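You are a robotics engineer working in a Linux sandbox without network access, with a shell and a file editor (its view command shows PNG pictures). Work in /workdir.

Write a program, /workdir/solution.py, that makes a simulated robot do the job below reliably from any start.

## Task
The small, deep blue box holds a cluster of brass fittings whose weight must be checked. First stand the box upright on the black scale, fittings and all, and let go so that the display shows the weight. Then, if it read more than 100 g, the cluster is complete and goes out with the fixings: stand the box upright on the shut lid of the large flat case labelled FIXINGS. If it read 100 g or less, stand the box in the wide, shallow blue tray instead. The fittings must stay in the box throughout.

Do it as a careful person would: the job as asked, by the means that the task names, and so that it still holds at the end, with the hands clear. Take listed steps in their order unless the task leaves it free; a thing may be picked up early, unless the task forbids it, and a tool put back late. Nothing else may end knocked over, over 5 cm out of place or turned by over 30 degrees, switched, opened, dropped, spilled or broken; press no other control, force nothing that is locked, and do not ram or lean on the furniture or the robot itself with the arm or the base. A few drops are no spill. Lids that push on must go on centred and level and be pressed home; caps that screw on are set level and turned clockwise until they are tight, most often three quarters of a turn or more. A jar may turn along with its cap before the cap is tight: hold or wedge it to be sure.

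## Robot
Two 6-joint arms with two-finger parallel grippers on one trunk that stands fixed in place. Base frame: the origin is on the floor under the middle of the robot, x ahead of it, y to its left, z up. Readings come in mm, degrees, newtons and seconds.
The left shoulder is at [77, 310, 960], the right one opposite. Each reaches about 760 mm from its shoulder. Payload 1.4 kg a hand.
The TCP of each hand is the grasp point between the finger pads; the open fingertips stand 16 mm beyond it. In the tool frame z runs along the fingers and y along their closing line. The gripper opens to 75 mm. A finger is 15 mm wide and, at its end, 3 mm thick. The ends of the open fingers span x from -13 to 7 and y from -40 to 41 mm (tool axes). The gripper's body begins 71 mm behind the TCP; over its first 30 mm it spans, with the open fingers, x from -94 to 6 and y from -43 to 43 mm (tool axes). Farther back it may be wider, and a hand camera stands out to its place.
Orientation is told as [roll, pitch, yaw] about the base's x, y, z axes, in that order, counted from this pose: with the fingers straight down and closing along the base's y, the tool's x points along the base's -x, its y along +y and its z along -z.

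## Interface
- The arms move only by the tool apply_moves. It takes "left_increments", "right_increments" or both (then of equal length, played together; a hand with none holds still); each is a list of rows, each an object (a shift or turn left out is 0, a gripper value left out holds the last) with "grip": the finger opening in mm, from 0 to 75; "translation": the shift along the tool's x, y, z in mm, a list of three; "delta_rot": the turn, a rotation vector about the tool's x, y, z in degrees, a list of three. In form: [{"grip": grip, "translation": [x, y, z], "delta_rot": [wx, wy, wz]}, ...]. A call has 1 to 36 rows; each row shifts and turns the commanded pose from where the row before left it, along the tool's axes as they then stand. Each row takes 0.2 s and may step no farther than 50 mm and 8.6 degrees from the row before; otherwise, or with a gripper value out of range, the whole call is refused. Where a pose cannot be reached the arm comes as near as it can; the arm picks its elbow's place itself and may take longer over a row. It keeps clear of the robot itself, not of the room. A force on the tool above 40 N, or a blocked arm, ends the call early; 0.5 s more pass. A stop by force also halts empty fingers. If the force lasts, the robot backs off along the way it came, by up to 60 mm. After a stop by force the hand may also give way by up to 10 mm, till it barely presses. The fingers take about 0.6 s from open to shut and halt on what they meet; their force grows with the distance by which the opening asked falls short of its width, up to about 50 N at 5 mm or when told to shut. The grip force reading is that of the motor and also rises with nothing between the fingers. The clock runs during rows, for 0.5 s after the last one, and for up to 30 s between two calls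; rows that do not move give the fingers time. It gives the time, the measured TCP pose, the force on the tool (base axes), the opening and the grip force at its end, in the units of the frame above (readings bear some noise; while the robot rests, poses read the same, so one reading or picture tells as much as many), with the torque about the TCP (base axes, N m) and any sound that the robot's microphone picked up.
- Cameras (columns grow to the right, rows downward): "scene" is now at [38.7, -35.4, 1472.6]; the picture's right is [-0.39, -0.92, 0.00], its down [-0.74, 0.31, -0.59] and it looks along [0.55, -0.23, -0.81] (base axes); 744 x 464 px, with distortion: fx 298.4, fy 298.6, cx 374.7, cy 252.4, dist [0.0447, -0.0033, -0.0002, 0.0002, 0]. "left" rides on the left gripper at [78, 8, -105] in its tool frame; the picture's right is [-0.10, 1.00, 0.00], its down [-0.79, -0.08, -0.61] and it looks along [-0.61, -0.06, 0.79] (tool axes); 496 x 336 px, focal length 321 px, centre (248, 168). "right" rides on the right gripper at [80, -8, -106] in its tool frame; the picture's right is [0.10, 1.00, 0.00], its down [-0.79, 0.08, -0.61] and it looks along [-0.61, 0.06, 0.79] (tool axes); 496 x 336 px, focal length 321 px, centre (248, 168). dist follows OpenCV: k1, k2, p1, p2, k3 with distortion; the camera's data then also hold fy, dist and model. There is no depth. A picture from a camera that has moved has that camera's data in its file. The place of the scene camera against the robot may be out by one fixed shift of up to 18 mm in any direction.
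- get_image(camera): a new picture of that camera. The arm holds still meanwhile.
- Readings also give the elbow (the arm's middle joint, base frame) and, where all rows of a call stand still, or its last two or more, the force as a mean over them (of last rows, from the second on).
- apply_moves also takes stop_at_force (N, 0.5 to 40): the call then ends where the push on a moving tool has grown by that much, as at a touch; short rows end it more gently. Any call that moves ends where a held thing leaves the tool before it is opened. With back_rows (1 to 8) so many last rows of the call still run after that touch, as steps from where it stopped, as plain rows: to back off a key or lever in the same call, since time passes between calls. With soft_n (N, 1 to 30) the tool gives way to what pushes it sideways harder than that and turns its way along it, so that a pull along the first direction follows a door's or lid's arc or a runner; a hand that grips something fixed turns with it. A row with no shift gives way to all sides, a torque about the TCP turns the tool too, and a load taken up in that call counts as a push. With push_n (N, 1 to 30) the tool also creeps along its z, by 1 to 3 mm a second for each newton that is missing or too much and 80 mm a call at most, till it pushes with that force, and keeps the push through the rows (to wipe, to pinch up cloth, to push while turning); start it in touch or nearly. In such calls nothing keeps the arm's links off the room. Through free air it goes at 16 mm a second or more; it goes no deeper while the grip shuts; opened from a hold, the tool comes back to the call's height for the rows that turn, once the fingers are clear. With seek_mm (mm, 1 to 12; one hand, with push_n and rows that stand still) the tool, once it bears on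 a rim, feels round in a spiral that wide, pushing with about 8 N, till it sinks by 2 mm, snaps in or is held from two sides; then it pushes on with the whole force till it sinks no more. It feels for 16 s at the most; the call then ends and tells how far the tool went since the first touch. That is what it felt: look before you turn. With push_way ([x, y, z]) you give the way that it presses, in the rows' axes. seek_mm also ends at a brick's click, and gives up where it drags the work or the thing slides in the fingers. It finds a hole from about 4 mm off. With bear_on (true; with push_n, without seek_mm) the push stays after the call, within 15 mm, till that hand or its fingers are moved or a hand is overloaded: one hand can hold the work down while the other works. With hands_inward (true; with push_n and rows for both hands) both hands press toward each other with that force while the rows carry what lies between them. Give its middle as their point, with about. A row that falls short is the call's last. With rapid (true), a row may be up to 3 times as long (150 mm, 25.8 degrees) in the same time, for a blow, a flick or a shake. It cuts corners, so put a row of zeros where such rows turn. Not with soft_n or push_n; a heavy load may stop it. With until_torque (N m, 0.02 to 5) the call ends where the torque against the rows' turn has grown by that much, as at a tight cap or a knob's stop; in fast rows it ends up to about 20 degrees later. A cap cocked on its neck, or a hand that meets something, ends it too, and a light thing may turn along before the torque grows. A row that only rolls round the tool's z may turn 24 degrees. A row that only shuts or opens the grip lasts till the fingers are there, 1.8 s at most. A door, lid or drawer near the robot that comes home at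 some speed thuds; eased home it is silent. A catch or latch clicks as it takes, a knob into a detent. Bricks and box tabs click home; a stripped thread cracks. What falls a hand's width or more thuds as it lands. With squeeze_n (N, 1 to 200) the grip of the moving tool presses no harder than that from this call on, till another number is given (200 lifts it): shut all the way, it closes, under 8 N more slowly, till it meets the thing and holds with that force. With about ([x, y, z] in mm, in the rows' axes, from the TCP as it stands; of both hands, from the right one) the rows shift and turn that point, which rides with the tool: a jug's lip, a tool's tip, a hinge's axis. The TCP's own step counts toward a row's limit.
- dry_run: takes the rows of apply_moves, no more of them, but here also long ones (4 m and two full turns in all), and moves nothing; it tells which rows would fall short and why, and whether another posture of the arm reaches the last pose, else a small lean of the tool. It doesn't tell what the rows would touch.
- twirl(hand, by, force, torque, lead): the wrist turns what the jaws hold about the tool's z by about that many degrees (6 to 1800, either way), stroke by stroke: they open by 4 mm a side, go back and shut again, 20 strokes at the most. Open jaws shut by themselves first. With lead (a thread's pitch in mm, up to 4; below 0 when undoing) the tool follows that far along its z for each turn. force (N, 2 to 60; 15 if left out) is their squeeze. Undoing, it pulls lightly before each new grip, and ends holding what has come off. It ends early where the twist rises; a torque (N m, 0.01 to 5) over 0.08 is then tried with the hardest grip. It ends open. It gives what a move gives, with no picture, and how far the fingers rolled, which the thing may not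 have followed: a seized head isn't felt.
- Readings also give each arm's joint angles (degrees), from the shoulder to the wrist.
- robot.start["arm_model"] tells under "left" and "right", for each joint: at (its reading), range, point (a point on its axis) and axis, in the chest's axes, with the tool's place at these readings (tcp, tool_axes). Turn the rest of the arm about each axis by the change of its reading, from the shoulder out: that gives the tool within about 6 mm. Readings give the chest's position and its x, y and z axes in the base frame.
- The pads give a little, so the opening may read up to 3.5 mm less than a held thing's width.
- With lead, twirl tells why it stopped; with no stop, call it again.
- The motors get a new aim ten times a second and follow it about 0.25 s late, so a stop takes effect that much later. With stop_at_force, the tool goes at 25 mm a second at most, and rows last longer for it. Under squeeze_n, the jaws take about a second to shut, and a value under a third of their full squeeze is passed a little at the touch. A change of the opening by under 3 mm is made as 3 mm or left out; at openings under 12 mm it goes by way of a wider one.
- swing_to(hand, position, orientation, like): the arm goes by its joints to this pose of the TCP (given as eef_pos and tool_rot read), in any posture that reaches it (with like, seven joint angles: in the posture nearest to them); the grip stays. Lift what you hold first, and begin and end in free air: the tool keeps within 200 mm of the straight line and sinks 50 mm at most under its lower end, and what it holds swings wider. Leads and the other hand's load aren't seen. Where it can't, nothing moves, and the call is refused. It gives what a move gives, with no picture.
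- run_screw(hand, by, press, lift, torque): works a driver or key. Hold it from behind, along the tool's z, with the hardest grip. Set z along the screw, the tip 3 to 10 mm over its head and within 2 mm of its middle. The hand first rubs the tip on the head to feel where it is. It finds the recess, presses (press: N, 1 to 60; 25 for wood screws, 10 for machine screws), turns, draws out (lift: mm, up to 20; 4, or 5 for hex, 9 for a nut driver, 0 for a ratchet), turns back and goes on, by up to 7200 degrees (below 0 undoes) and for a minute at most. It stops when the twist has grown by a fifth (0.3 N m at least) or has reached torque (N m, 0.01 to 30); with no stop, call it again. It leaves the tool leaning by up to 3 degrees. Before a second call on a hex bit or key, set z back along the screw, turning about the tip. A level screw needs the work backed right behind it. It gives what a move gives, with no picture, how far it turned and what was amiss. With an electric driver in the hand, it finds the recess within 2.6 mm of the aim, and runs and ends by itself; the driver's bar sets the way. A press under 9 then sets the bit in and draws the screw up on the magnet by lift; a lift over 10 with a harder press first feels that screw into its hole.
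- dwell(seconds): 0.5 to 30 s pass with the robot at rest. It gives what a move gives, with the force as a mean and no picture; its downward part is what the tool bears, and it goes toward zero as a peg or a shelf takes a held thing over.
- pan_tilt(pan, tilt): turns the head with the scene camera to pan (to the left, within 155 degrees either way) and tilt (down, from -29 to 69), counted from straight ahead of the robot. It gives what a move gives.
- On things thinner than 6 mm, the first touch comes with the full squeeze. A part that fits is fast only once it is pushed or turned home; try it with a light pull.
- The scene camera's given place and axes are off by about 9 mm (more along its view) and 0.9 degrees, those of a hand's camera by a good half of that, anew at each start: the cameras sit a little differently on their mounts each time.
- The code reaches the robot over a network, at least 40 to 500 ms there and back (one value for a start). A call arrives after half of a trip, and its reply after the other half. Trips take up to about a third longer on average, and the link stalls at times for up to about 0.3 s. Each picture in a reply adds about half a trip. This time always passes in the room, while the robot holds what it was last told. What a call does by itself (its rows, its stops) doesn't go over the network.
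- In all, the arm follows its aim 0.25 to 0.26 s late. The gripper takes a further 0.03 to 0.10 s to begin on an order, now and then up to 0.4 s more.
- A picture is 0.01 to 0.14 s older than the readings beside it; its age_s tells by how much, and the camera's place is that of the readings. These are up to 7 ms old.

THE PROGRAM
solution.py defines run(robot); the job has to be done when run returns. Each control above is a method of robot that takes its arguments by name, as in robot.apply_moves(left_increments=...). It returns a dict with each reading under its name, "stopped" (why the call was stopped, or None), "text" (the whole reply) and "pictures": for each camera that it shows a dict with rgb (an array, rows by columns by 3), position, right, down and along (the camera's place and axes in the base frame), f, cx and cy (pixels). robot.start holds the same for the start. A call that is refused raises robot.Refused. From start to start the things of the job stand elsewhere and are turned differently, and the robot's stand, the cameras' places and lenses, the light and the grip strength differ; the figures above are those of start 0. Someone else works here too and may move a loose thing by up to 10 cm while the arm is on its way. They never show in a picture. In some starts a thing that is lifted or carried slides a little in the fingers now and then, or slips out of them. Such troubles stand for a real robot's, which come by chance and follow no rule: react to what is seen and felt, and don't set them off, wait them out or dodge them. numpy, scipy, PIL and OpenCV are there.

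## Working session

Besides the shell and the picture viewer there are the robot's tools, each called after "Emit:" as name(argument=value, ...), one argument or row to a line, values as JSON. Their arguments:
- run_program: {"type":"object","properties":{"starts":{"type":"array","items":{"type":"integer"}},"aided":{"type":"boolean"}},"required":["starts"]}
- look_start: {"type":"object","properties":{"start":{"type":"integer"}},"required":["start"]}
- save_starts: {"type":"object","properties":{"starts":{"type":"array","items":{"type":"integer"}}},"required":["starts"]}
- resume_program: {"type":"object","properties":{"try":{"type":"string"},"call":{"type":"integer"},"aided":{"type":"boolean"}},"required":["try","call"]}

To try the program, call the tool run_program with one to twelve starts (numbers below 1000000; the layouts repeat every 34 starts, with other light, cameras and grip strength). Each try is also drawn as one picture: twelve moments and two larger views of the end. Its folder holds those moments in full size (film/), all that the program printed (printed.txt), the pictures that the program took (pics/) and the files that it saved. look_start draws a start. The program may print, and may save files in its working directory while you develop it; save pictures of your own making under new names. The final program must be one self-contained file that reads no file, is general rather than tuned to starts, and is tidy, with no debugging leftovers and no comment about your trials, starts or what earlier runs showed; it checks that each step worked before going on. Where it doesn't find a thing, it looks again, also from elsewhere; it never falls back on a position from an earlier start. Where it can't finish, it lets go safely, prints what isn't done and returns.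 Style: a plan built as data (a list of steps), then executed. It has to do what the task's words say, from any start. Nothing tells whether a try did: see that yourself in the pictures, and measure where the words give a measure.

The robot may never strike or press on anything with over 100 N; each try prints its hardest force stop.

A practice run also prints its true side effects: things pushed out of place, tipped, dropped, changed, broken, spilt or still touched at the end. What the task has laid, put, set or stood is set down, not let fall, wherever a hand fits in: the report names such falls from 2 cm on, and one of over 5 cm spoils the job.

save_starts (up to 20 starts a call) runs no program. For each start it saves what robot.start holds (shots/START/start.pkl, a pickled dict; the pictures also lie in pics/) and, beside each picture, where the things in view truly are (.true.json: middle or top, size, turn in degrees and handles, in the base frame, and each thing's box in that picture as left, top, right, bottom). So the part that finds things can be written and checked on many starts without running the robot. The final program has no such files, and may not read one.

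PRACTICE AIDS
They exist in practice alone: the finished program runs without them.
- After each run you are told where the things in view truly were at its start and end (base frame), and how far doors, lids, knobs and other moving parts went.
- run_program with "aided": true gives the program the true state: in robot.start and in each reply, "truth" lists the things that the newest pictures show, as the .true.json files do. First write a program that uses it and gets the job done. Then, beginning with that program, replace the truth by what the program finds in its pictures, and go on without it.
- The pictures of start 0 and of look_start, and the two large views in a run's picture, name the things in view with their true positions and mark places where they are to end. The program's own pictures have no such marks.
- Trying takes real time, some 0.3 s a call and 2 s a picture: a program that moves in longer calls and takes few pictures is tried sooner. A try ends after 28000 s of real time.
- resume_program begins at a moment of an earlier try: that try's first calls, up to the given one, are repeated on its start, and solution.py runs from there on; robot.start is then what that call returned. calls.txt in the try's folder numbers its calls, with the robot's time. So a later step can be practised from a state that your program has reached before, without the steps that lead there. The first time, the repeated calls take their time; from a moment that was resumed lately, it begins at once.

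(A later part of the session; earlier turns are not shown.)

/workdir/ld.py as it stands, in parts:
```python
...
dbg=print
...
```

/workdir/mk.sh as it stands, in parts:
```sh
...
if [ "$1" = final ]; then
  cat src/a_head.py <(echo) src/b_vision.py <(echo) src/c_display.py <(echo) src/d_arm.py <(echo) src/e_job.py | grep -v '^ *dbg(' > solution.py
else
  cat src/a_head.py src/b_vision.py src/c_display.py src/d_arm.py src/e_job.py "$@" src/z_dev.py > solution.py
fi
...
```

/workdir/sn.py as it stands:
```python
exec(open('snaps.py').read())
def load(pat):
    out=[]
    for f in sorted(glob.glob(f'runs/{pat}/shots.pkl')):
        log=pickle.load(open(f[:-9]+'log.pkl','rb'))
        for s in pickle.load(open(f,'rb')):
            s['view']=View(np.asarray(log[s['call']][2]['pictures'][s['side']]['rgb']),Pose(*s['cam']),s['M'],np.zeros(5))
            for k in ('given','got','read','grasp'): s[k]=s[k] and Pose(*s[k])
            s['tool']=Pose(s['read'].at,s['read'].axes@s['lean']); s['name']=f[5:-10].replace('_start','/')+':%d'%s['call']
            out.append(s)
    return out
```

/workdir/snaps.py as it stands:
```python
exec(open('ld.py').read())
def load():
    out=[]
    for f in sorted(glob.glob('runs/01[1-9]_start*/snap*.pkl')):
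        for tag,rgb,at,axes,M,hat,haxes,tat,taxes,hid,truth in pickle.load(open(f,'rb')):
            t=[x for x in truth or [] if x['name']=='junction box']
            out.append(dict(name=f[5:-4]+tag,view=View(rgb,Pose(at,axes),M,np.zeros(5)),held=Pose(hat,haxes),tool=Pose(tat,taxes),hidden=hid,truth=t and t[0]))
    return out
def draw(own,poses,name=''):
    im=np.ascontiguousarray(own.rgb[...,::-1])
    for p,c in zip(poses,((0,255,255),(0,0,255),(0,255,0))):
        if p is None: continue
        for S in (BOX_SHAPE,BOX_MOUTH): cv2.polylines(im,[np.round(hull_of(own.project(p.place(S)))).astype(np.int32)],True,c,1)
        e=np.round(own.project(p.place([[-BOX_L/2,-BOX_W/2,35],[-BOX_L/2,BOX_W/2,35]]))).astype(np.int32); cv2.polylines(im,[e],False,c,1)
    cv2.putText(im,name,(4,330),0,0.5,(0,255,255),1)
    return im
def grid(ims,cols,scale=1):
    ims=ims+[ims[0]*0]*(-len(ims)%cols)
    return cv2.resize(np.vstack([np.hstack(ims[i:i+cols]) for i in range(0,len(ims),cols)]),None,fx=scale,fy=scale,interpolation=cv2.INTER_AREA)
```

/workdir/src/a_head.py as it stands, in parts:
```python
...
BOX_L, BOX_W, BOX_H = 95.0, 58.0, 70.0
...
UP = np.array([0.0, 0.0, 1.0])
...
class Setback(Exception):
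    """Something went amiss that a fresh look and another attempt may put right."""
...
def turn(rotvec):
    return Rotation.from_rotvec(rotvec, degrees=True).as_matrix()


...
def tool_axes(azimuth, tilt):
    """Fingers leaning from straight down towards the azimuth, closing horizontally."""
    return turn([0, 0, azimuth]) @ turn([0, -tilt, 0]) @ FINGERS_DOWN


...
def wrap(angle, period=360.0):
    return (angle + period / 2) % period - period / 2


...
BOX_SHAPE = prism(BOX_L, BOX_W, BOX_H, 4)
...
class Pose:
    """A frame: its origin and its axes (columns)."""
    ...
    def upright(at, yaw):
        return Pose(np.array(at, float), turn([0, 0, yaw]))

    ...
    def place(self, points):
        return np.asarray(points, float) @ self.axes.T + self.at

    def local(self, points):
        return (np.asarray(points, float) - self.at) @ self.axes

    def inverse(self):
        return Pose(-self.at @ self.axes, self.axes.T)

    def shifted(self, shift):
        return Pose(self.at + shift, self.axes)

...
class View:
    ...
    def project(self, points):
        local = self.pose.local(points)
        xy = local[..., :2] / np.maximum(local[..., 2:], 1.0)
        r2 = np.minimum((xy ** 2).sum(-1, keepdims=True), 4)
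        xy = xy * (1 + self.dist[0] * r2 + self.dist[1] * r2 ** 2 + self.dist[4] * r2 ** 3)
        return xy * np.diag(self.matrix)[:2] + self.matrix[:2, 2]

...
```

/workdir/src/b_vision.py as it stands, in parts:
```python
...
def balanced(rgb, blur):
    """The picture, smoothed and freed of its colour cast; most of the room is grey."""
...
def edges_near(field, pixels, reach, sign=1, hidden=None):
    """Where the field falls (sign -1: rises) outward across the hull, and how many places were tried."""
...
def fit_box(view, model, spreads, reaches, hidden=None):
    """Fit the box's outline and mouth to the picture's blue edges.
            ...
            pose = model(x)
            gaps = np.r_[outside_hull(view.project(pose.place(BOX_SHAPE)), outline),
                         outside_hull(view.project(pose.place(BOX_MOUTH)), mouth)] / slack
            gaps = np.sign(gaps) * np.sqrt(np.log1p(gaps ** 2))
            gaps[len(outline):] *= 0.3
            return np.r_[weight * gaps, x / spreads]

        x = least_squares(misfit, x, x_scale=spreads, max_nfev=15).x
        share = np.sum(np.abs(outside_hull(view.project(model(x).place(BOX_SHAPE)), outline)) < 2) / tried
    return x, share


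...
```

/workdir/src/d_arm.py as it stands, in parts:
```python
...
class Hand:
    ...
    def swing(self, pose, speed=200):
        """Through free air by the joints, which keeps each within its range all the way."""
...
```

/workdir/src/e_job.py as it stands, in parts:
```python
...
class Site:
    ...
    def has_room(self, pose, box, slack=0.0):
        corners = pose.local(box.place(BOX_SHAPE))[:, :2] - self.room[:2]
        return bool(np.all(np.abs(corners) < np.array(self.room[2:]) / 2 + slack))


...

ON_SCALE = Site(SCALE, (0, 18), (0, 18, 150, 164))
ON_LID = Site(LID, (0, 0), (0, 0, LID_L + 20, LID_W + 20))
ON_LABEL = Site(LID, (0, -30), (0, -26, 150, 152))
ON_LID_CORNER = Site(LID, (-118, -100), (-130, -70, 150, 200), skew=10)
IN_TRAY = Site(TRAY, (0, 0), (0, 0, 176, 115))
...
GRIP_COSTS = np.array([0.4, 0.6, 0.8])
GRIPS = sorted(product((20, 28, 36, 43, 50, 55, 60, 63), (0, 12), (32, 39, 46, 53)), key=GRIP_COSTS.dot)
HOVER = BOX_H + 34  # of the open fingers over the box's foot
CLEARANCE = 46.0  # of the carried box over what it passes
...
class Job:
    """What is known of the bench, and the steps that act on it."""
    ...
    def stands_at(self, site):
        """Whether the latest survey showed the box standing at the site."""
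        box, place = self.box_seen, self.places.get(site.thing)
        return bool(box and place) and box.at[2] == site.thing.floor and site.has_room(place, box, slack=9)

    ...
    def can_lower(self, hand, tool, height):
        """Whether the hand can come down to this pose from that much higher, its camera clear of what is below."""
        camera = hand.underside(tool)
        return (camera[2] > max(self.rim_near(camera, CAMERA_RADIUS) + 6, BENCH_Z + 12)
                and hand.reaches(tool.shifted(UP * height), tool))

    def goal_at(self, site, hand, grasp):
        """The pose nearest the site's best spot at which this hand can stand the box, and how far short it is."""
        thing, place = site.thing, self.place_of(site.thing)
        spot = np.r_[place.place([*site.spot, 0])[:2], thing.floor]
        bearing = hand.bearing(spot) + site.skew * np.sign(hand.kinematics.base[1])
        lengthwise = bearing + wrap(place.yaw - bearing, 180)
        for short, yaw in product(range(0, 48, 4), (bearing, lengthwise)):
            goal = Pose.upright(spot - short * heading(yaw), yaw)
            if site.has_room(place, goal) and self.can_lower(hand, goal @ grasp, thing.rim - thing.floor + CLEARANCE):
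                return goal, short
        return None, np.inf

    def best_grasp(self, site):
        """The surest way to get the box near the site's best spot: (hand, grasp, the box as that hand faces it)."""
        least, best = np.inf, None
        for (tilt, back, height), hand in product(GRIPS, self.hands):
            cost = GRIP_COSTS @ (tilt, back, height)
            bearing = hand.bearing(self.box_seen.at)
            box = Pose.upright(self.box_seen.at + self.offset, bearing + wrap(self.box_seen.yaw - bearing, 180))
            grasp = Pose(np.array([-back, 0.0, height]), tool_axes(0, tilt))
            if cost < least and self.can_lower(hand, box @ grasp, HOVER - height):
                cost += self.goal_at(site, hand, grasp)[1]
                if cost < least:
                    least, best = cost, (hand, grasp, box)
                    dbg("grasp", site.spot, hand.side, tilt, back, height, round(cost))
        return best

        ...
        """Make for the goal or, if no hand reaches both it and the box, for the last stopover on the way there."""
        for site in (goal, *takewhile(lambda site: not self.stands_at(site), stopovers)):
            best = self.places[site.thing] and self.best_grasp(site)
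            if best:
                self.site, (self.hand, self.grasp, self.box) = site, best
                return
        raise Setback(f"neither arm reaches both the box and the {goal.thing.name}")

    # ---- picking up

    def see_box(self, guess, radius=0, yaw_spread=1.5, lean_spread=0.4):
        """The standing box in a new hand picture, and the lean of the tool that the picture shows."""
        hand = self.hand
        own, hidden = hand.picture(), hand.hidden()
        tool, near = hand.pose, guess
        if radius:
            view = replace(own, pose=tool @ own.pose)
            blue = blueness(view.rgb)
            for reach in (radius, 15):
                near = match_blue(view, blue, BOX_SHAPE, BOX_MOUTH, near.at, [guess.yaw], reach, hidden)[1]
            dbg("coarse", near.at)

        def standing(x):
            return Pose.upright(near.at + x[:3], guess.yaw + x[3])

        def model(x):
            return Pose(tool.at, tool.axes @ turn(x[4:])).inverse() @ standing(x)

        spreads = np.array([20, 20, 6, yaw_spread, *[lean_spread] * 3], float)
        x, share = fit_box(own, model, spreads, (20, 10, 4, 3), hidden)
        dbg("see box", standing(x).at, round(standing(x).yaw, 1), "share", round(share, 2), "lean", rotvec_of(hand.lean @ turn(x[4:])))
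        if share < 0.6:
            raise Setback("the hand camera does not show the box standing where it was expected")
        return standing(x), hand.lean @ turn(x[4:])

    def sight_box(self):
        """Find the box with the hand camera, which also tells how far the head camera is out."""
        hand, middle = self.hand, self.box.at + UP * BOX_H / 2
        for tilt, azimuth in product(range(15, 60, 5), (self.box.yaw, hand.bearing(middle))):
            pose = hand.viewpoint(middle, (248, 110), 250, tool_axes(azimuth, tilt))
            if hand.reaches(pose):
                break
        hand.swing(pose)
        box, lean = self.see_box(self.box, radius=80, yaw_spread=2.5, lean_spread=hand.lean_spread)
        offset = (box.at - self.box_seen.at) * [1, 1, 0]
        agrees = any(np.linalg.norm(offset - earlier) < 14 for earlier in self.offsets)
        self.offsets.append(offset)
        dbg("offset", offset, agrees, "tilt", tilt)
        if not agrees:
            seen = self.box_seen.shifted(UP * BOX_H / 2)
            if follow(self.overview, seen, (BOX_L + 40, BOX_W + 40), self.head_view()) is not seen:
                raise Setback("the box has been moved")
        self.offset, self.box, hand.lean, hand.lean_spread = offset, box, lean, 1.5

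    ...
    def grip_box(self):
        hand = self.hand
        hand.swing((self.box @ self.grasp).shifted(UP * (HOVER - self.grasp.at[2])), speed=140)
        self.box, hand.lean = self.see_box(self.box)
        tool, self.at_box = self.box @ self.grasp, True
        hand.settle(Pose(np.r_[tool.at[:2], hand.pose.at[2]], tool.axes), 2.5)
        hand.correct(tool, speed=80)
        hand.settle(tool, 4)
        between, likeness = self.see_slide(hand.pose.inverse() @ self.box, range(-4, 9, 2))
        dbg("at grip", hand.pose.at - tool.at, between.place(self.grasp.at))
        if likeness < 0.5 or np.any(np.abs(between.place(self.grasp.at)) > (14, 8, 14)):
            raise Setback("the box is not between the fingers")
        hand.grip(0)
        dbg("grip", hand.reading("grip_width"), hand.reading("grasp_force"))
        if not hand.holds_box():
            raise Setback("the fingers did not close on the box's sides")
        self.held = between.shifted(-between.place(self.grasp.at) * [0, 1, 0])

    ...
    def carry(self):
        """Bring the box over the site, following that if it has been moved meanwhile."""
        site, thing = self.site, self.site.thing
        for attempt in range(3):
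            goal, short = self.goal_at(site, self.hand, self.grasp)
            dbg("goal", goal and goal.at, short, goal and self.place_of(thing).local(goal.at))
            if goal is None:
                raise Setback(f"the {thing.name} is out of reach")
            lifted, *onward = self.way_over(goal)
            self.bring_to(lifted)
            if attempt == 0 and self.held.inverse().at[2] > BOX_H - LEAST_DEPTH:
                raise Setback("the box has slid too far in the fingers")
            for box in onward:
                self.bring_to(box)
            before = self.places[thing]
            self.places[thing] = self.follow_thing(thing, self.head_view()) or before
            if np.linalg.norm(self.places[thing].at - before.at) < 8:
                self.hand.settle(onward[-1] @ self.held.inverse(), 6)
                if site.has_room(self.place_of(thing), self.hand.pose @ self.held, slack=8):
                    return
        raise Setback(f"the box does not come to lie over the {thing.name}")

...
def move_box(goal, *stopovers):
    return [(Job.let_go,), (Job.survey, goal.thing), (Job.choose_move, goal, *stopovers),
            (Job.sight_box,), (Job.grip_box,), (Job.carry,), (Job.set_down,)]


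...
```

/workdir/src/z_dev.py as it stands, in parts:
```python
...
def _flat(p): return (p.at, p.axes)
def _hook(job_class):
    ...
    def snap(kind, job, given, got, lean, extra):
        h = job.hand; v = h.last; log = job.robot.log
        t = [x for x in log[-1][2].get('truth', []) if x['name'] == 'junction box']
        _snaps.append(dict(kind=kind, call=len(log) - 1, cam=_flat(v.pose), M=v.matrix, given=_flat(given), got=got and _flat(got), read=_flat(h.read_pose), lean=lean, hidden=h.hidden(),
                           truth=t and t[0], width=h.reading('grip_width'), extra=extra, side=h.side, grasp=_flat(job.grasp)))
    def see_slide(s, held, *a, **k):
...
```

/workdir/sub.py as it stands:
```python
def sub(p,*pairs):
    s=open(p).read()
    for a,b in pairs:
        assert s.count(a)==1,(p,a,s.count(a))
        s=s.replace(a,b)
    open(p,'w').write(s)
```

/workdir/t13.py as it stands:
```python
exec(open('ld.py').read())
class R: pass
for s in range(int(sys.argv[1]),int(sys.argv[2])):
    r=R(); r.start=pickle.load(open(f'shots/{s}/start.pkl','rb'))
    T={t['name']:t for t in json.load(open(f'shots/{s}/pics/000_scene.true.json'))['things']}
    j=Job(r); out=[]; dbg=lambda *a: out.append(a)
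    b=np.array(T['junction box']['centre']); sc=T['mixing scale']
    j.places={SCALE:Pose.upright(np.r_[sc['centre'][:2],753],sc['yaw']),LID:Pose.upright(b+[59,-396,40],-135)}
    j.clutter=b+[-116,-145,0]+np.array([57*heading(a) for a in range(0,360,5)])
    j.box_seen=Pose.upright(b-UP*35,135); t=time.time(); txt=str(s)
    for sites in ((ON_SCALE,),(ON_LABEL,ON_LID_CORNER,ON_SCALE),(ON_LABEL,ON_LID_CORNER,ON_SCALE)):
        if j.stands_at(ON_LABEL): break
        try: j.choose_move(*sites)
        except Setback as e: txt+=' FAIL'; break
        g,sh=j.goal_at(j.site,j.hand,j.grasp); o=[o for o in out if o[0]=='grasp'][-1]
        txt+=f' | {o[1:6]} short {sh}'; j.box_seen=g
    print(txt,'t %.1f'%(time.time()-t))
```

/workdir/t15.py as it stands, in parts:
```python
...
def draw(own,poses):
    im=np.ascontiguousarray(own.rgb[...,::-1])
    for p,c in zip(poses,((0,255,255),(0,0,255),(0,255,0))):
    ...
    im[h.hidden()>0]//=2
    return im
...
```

View /workdir/v/s1.png

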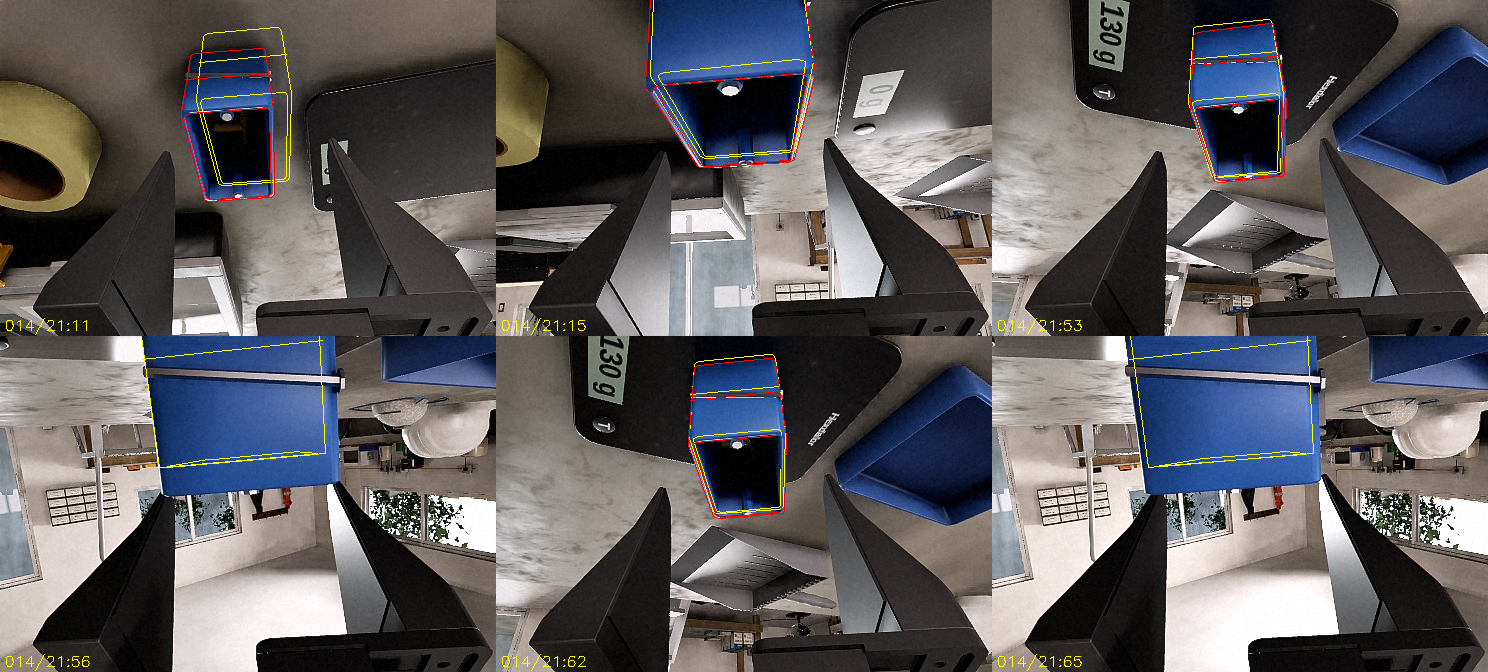

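```bash
cd /workdir && cat > t31.py <<'E'
exec(open('sn.py').read())
S=[s for s in load('01[34]*') if s['kind']=='box' and not s['extra'][2]]
S=[s for s in S if not (s['name'].startswith('014/21') and s['call']>70)]
part=int(sys.argv[1]); rng=np.random.default_rng(0)
def fit(s,guess,reaches,zs=6):
    tool=s['tool']
    st=lambda x: Pose.upright(guess.at+x[:3],guess.yaw+x[3])
    x,share=fit_box(s['view'],lambda x: tool.inverse()@st(x),np.array([20,20,zs,1.5]),reaches,s['hidden'])
    return st(x),share
res={}
for s in S[part::2]:
    g=s['given']; txt=s['name']+' h %.0f'%(s['tool'].at[2]-g.at[2])
    ref,sh=fit(s,g,(45,20,10,4,3),12); txt+=f' ref {g.local(ref.at).round(0)} {sh:.2f}'
    perts=[np.array(p) for p in ((0,0,12),(0,0,-12),(0,9,0),(-12,0,8),(12,-8,-8))]
    for name,reaches,zs in (('old',(20,10,4,3),6),('new',(45,20,10,4,3),12)):
        errs=[]
        for p in perts:
            b,sh=fit(s,Pose(ref.place(p),g.axes),reaches,zs); errs.append((np.linalg.norm(b.at-ref.at),sh))
        res.setdefault(name,[]).extend(errs); txt+=f' | {name} maxerr %.1f minshare %.2f'%(max(e for e,_ in errs),min(e for _,e in errs))
    if 'new' in res and (max(e for e,_ in errs)>3 or min(e for _,e in errs)<0.75 or np.abs(g.local(ref.at)).max()>9 or s['tool'].at[2]-g.at[2]<88): print(txt)
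for k,v in res.items():
    v=np.array(v); print(k,len(v),'err>4',(v[:,0]>4).sum(),'share<.6',(v[:,1]<.6).sum(),'bad accepted',((v[:,0]>4)&(v[:,1]>.6)).sum())
E
python t31.py 0 > v/o0.txt & python t31.py 1 > v/o1.txt; wait; cat v/o0.txt v/o1.txt
```

```text
013/15:76 h 95 ref [ 2.  5. -7.] 0.70 | old maxerr 0.0 minshare 0.70 | new maxerr 0.0 minshare 0.67
013/16:171 h 113 ref [-8.  3.  7.] 0.76 | old maxerr 0.2 minshare 0.75 | new maxerr 0.2 minshare 0.74
013/8:58 h 97 ref [-7.  2. 12.] 0.95 | old maxerr 15.0 minshare 0.37 | new maxerr 0.0 minshare 0.95
014/11:58 h 95 ref [-4.  4.  5.] 0.72 | old maxerr 11.0 minshare 0.42 | new maxerr 0.0 minshare 0.72
014/17:102 h 95 ref [ 1. -1. -3.] 0.71 | old maxerr 3.7 minshare 0.66 | new maxerr 0.1 minshare 0.68
014/21:56 h 95 ref [-9.  3.  9.] 0.89 | old maxerr 16.1 minshare 0.25 | new maxerr 0.1 minshare 0.86
old 150 err>4 35 share<.6 18 bad accepted 19
new 150 err>4 0 share<.6 0 bad accepted 0
013/2:15 h 100 ref [0. 1. 3.] 0.55 | old maxerr 5.4 minshare 0.57 | new maxerr 0.1 minshare 0.55
014/17:200 h 102 ref [-4. -4. -4.] 0.66 | old maxerr 13.4 minshare 0.57 | new maxerr 0.2 minshare 0.64
014/4:15 h 97 ref [-3.  0.  4.] 0.82 | old maxerr 17.0 minshare 0.68 | new maxerr 44.0 minshare 0.49
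old 150 err>4 26 share<.6 13 bad accepted 15
new 150 err>4 1 share<.6 6 bad accepted 0
```

```bash
cd /workdir && cat > t32.py <<'E'
exec(open('sn.py').read())
S=[s for s in load('01[34]*') if s['name'] in sys.argv[1:]]
ims=[]
for s in S:
    tool=s['tool']; guess=s['given']
    st=lambda x: Pose.upright(guess.at+x[:3],guess.yaw+x[3])
    x,share=fit_box(s['view'],lambda x: tool.inverse()@st(x),np.array([20,20,12,1.5]),(45,20,10,4,3),s['hidden'])
    im=draw(s['view'],[None,tool.inverse()@st(x)],s['name']+' %.2f'%share)
    image = balanced(s['view'].rgb, 0.7); field = image[..., 2] - image[..., 0]
    for u in edges_near(field,s['view'].project((tool.inverse()@st(x)).place(BOX_SHAPE)),8,1,s['hidden'])[0]: cv2.circle(im,tuple(np.round(u).astype(int)),1,(0,255,0),-1)
    ims.append(im)
cv2.imwrite('v/s1.png',grid(ims,3))
E
python t32.py 013/15:76 013/16:171 014/11:58 014/17:102 013/2:15 014/17:200
```

```text
(no output)
```

View /workdir/v/s1.png

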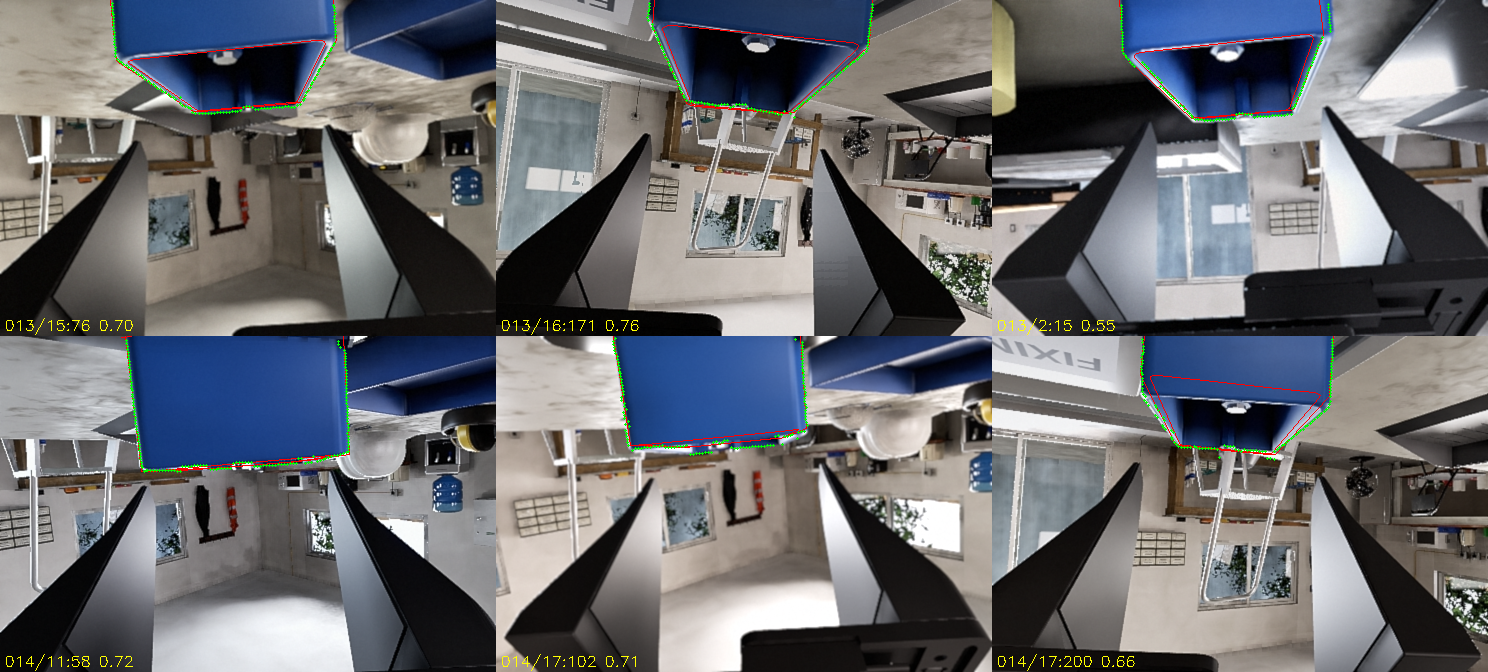

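```bash
cd /workdir && cat > t31.py <<'E'
exec(open('sn.py').read())
S=[s for s in load('01[34]*') if s['kind']=='box' and not s['extra'][2]]
S=[s for s in S if not (s['name'].startswith('014/21') and s['call']>70)]
part=int(sys.argv[1]); rng=np.random.default_rng(0)
def fit(s,guess,ls):
    tool=s['tool']
    st=lambda x: Pose.upright(guess.at+x[:3],guess.yaw+x[3])
    x,share=fit_box(s['view'],lambda x: Pose(tool.at,tool.axes@turn(x[4:])).inverse()@st(x),np.array([20,20,12,1.5,ls,ls,ls]),(45,20,10,5,4),s['hidden'])
    return st(x),share,x[4:]
res={}
for s in S[part::2]:
    g=s['given']; txt=s['name']
    perts=[np.array(p) for p in ((0,0,12),(0,0,-12),(0,9,0),(-12,0,8),(12,-8,-8))]; show=False
    for ls in (0.3,0.8):
        ref,sh,ln=fit(s,g,ls); txt+=f' | {g.local(ref.at).round(0)} {sh:.2f} {ln.round(1)}'
        errs=[]
        for p in perts:
            b,sh,l=fit(s,Pose(ref.place(p),g.axes),ls); errs.append((np.linalg.norm(b.at-ref.at),sh,np.abs(l).max()))
        res.setdefault(ls,[]).extend(errs); e=np.array(errs); txt+=' e %.1f s %.2f l %.1f'%(e[:,0].max(),e[:,1].min(),e[:,2].max())
        show|=e[:,0].max()>3 or e[:,1].min()<0.72 or e[:,2].max()>2
    if show: print(txt)
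for k,v in res.items():
    v=np.array(v); print(k,len(v),'err>4',(v[:,0]>4).sum(),'share<.6',(v[:,1]<.6).sum(),'bad accepted',((v[:,0]>4)&(v[:,1]>.6)).sum())
E
python t31.py 0 > v/o0.txt & python t31.py 1 > v/o1.txt; wait; cat v/o0.txt v/o1.txt
```

```text
014/17:102 | [ 1. -1. -3.] 0.68 [-0.  -0.2 -0. ] e 0.2 s 0.67 l 0.2 | [ 2. -1. -3.] 0.72 [ 0.  -0.8 -0. ] e 0.2 s 0.71 l 0.9
0.3 150 err>4 0 share<.6 0 bad accepted 0
0.8 150 err>4 0 share<.6 0 bad accepted 0
013/2:15 | [0. 1. 3.] 0.58 [ 0.1  0.2 -0.1] e 0.2 s 0.57 l 0.2 | [-0.  0.  4.] 0.68 [ 0.5  1.  -0.6] e 0.1 s 0.68 l 1.0
014/17:200 | [-3. -4. -3.] 0.65 [-0.  -0.3 -0. ] e 0.1 s 0.63 l 0.3 | [-2. -4. -2.] 0.87 [-0.8 -2.4  0.5] e 0.1 s 0.85 l 2.4
014/4:15 | [-3.  1.  4.] 0.80 [ 0.   0.  -0.1] e 45.8 s 0.48 l 0.1 | [-4.  2.  2.] 0.84 [ 0.5  1.3 -0.2] e 43.1 s 0.45 l 1.4
0.3 150 err>4 1 share<.6 5 bad accepted 0
0.8 150 err>4 1 share<.6 1 bad accepted 0
```

```bash
cd /workdir && python - <<'E'
from sub import sub
s=open('src/e_job.py').read()
a=s.index("    def best_grasp(self, site):"); b=s.index("    # ---- picking up")
s=s[:a]+'''    def best_grasp(self, site, hand, box):
        """The surest grasp with which this hand gets the box near the site's best spot, and its cost."""
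        best, least = None, np.inf
        for tilt, back, height in GRIPS:
            cost, grasp = GRIP_COSTS @ (tilt, back, height), Pose(np.array([-back, 0.0, height]), tool_axes(0, tilt))
            if cost < least and self.can_lower(hand, box @ grasp, HOVER - height):
                cost += self.goal_at(site, hand, grasp)[1]
                if cost < least:
                    best, least = grasp, cost
                    dbg("grasp", site.spot, hand.side, tilt, back, height, round(cost))
        return best, least

    def box_facing(self, hand):
        """The box that the head camera saw, its x pointing away from this hand's arm."""
        bearing = hand.bearing(self.box_seen.at)
        return Pose.upright(self.box_seen.at + self.offset, bearing + wrap(self.box_seen.yaw - bearing, 180))

    def choose_move(self, goal, *stopovers):
        """Make for the goal or, if no hand reaches both it and the box, for a stopover on the way there."""
        for site in (goal, *takewhile(lambda site: not self.stands_at(site), stopovers)):
            if self.places[site.thing]:
                costs = [self.best_grasp(site, hand, self.box_facing(hand))[1] for hand in self.hands]
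                if min(costs) < np.inf:
                    self.site, self.hand = site, self.hands[np.argmin(costs)]
                    return
        raise Setback(f"neither arm reaches both the box and the {goal.thing.name}")

    def choose_grasp(self):
        self.grasp, _ = self.best_grasp(self.site, self.hand, self.box)
        if self.grasp is None:
            raise Setback(f"the {self.hand.side} arm falls just short")

'''+s[b:]
open('src/e_job.py','w').write(s)
sub('src/e_job.py',
('''    def see_box(self, guess, radius=0, yaw_spread=1.5, lean_spread=0.4):
        """The standing box in a new hand picture, and the lean of the tool that the picture shows."""
''','''    def see_box(self, guess, height_spread, yaw_spread, lean_spread, radius=0):
        """The standing box in a new hand picture, and the lean of the tool that the picture shows."""
'''),
("np.array([20, 20, 6, yaw_spread,","np.array([20, 20, height_spread, yaw_spread,"),
("fit_box(own, model, spreads, (20, 10, 4, 3), hidden)","fit_box(own, model, spreads, (20, 10, 4, 3) if radius else (45, 20, 10, 5, 4), hidden)"),
('''        hand, middle = self.hand, self.box.at + UP * BOX_H / 2
        for tilt, azimuth in product(range(15, 60, 5), (self.box.yaw, hand.bearing(middle))):''',
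'''        hand, guess = self.hand, self.box_facing(self.hand)
        middle = guess.at + UP * BOX_H / 2
        for tilt, azimuth in product(range(15, 60, 5), (guess.yaw, hand.bearing(middle))):'''),
("self.see_box(self.box, radius=80, yaw_spread=2.5, lean_spread=hand.lean_spread)","self.see_box(guess, height_spread=6, yaw_spread=2.5, lean_spread=hand.lean_spread, radius=80)"),
('''        hand.swing((self.box @ self.grasp).shifted(UP * (HOVER - self.grasp.at[2])), speed=140)
        self.box, hand.lean = self.see_box(self.box)
''','''        hand.swing(self.box @ self.grasp.shifted([-25, 0, HOVER - self.grasp.at[2]]), speed=140)
        self.box, hand.lean = self.see_box(self.box, height_spread=12, yaw_spread=1.5, lean_spread=0.8)
'''),
("HOVER = BOX_H + 34","HOVER = BOX_H + 44"),
("            (Job.sight_box,), (Job.grip_box,),","            (Job.sight_box,), (Job.choose_grasp,), (Job.grip_box,),"),
("    def goal_at(self, site, hand, grasp):","    def goal_at(self, site, hand, grasp, slack=0.0):"),
("if site.has_room(place, goal) and self.can_lower(hand, goal @ grasp, thing.rim - thing.floor + CLEARANCE):","if site.has_room(place, goal, slack) and self.can_lower(hand, goal @ grasp, thing.rim - thing.floor + CLEARANCE):"),
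("goal, short = self.goal_at(site, self.hand, self.grasp)","goal, short = self.goal_at(site, self.hand, self.grasp, slack=5)"),
)
sub('src/b_vision.py',("outline)) < 2) / tried","outline)) < max(2, 0.75 * reach)) / tried"))
sub('src/z_dev.py',("grasp=_flat(job.grasp)","grasp=job.grasp and _flat(job.grasp)"))
sub('t13.py',("        g,sh=j.goal_at(j.site,j.hand,j.grasp)","        j.box=j.box_facing(j.hand); j.choose_grasp(); g,sh=j.goal_at(j.site,j.hand,j.grasp)"))
E
(python t13.py 0 17 & python t13.py 17 34; wait) | sort -n | sed 's/(0, 18), //; s/(0, -30)/label/; s/(-118, -100)/corner/; s/short //g' | tr -d "(),'" ; ./mk.sh
```

```text
0 | left 36 0 32 0 | corner left 50 0 32 0 | label right 28 0 32 0 t 1.0
1 | left 20 0 32 0 | label left 50 12 32 0 t 0.6
2 | left 50 0 32 0 | label left 60 12 46 20 t 0.9
3 | left 36 0 32 0 | label left 60 12 46 20 t 0.9
4 | left 50 0 32 0 | label left 60 12 46 20 t 0.9
5 | left 36 0 32 0 | corner left 60 12 46 4 | label right 43 0 32 0 t 1.4
6 | left 36 0 32 0 | label left 60 12 46 20 t 1.0
7 | left 36 0 32 0 | label left 60 12 46 20 t 0.9
8 | left 28 0 32 0 | label left 60 12 32 20 t 1.1
9 | left 43 0 32 0 | corner left 60 12 32 0 | label right 43 0 32 0 t 0.9
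10 | left 20 0 32 0 | label left 50 12 32 0 t 0.5
11 | left 43 0 32 0 | label left 60 12 32 20 t 1.0
12 | left 36 0 32 0 | label left 60 12 39 20 t 1.0
13 | left 36 0 32 0 | label left 60 12 46 20 t 1.0
14 | left 43 0 32 0 | label left 60 12 46 20 t 0.9
15 | left 28 0 32 0 | label left 50 12 32 0 t 0.5
16 | left 50 12 32 0 | corner left 63 12 46 0 | label right 55 0 39 0 t 1.1
17 | left 50 0 32 0 | corner left 63 12 53 4 | label right 55 0 39 0 t 1.1
18 | left 20 0 32 0 | label left 60 12 39 20 t 1.3
19 | left 43 0 32 0 | corner left 60 12 39 0 | label right 36 0 32 0 t 1.2
20 | left 28 0 32 0 | label left 60 12 39 20 t 1.2
21 | left 36 0 32 0 | label left 60 12 39 20 t 1.0
22 | left 43 0 32 0 | corner left 60 12 46 4 | label right 43 0 32 0 t 1.2
23 | left 28 0 32 0 | label left 60 12 39 20 t 1.2
24 | left 36 0 32 0 | label left 50 12 32 0 t 0.4
25 | left 28 0 32 0 | label left 50 12 32 0 t 0.5
26 | left 43 0 32 0 | label left 50 12 32 0 t 0.4
27 | left 43 0 32 0 | label left 60 12 46 20 t 0.9
28 | left 50 0 32 0 | corner left 60 12 39 4 | label right 43 0 32 0 t 1.1
29 | left 36 0 32 0 | label left 50 12 32 0 t 0.4
30 | left 36 0 32 0 | label left 60 12 39 20 t 1.1
31 | left 28 0 32 0 | corner left 60 12 46 0 | label right 36 0 32 0 t 1.4
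32 | left 43 0 32 0 | label left 60 12 46 20 t 1.0
33 | left 50 0 32 0 | label left 60 12 39 20 t 0.9
```

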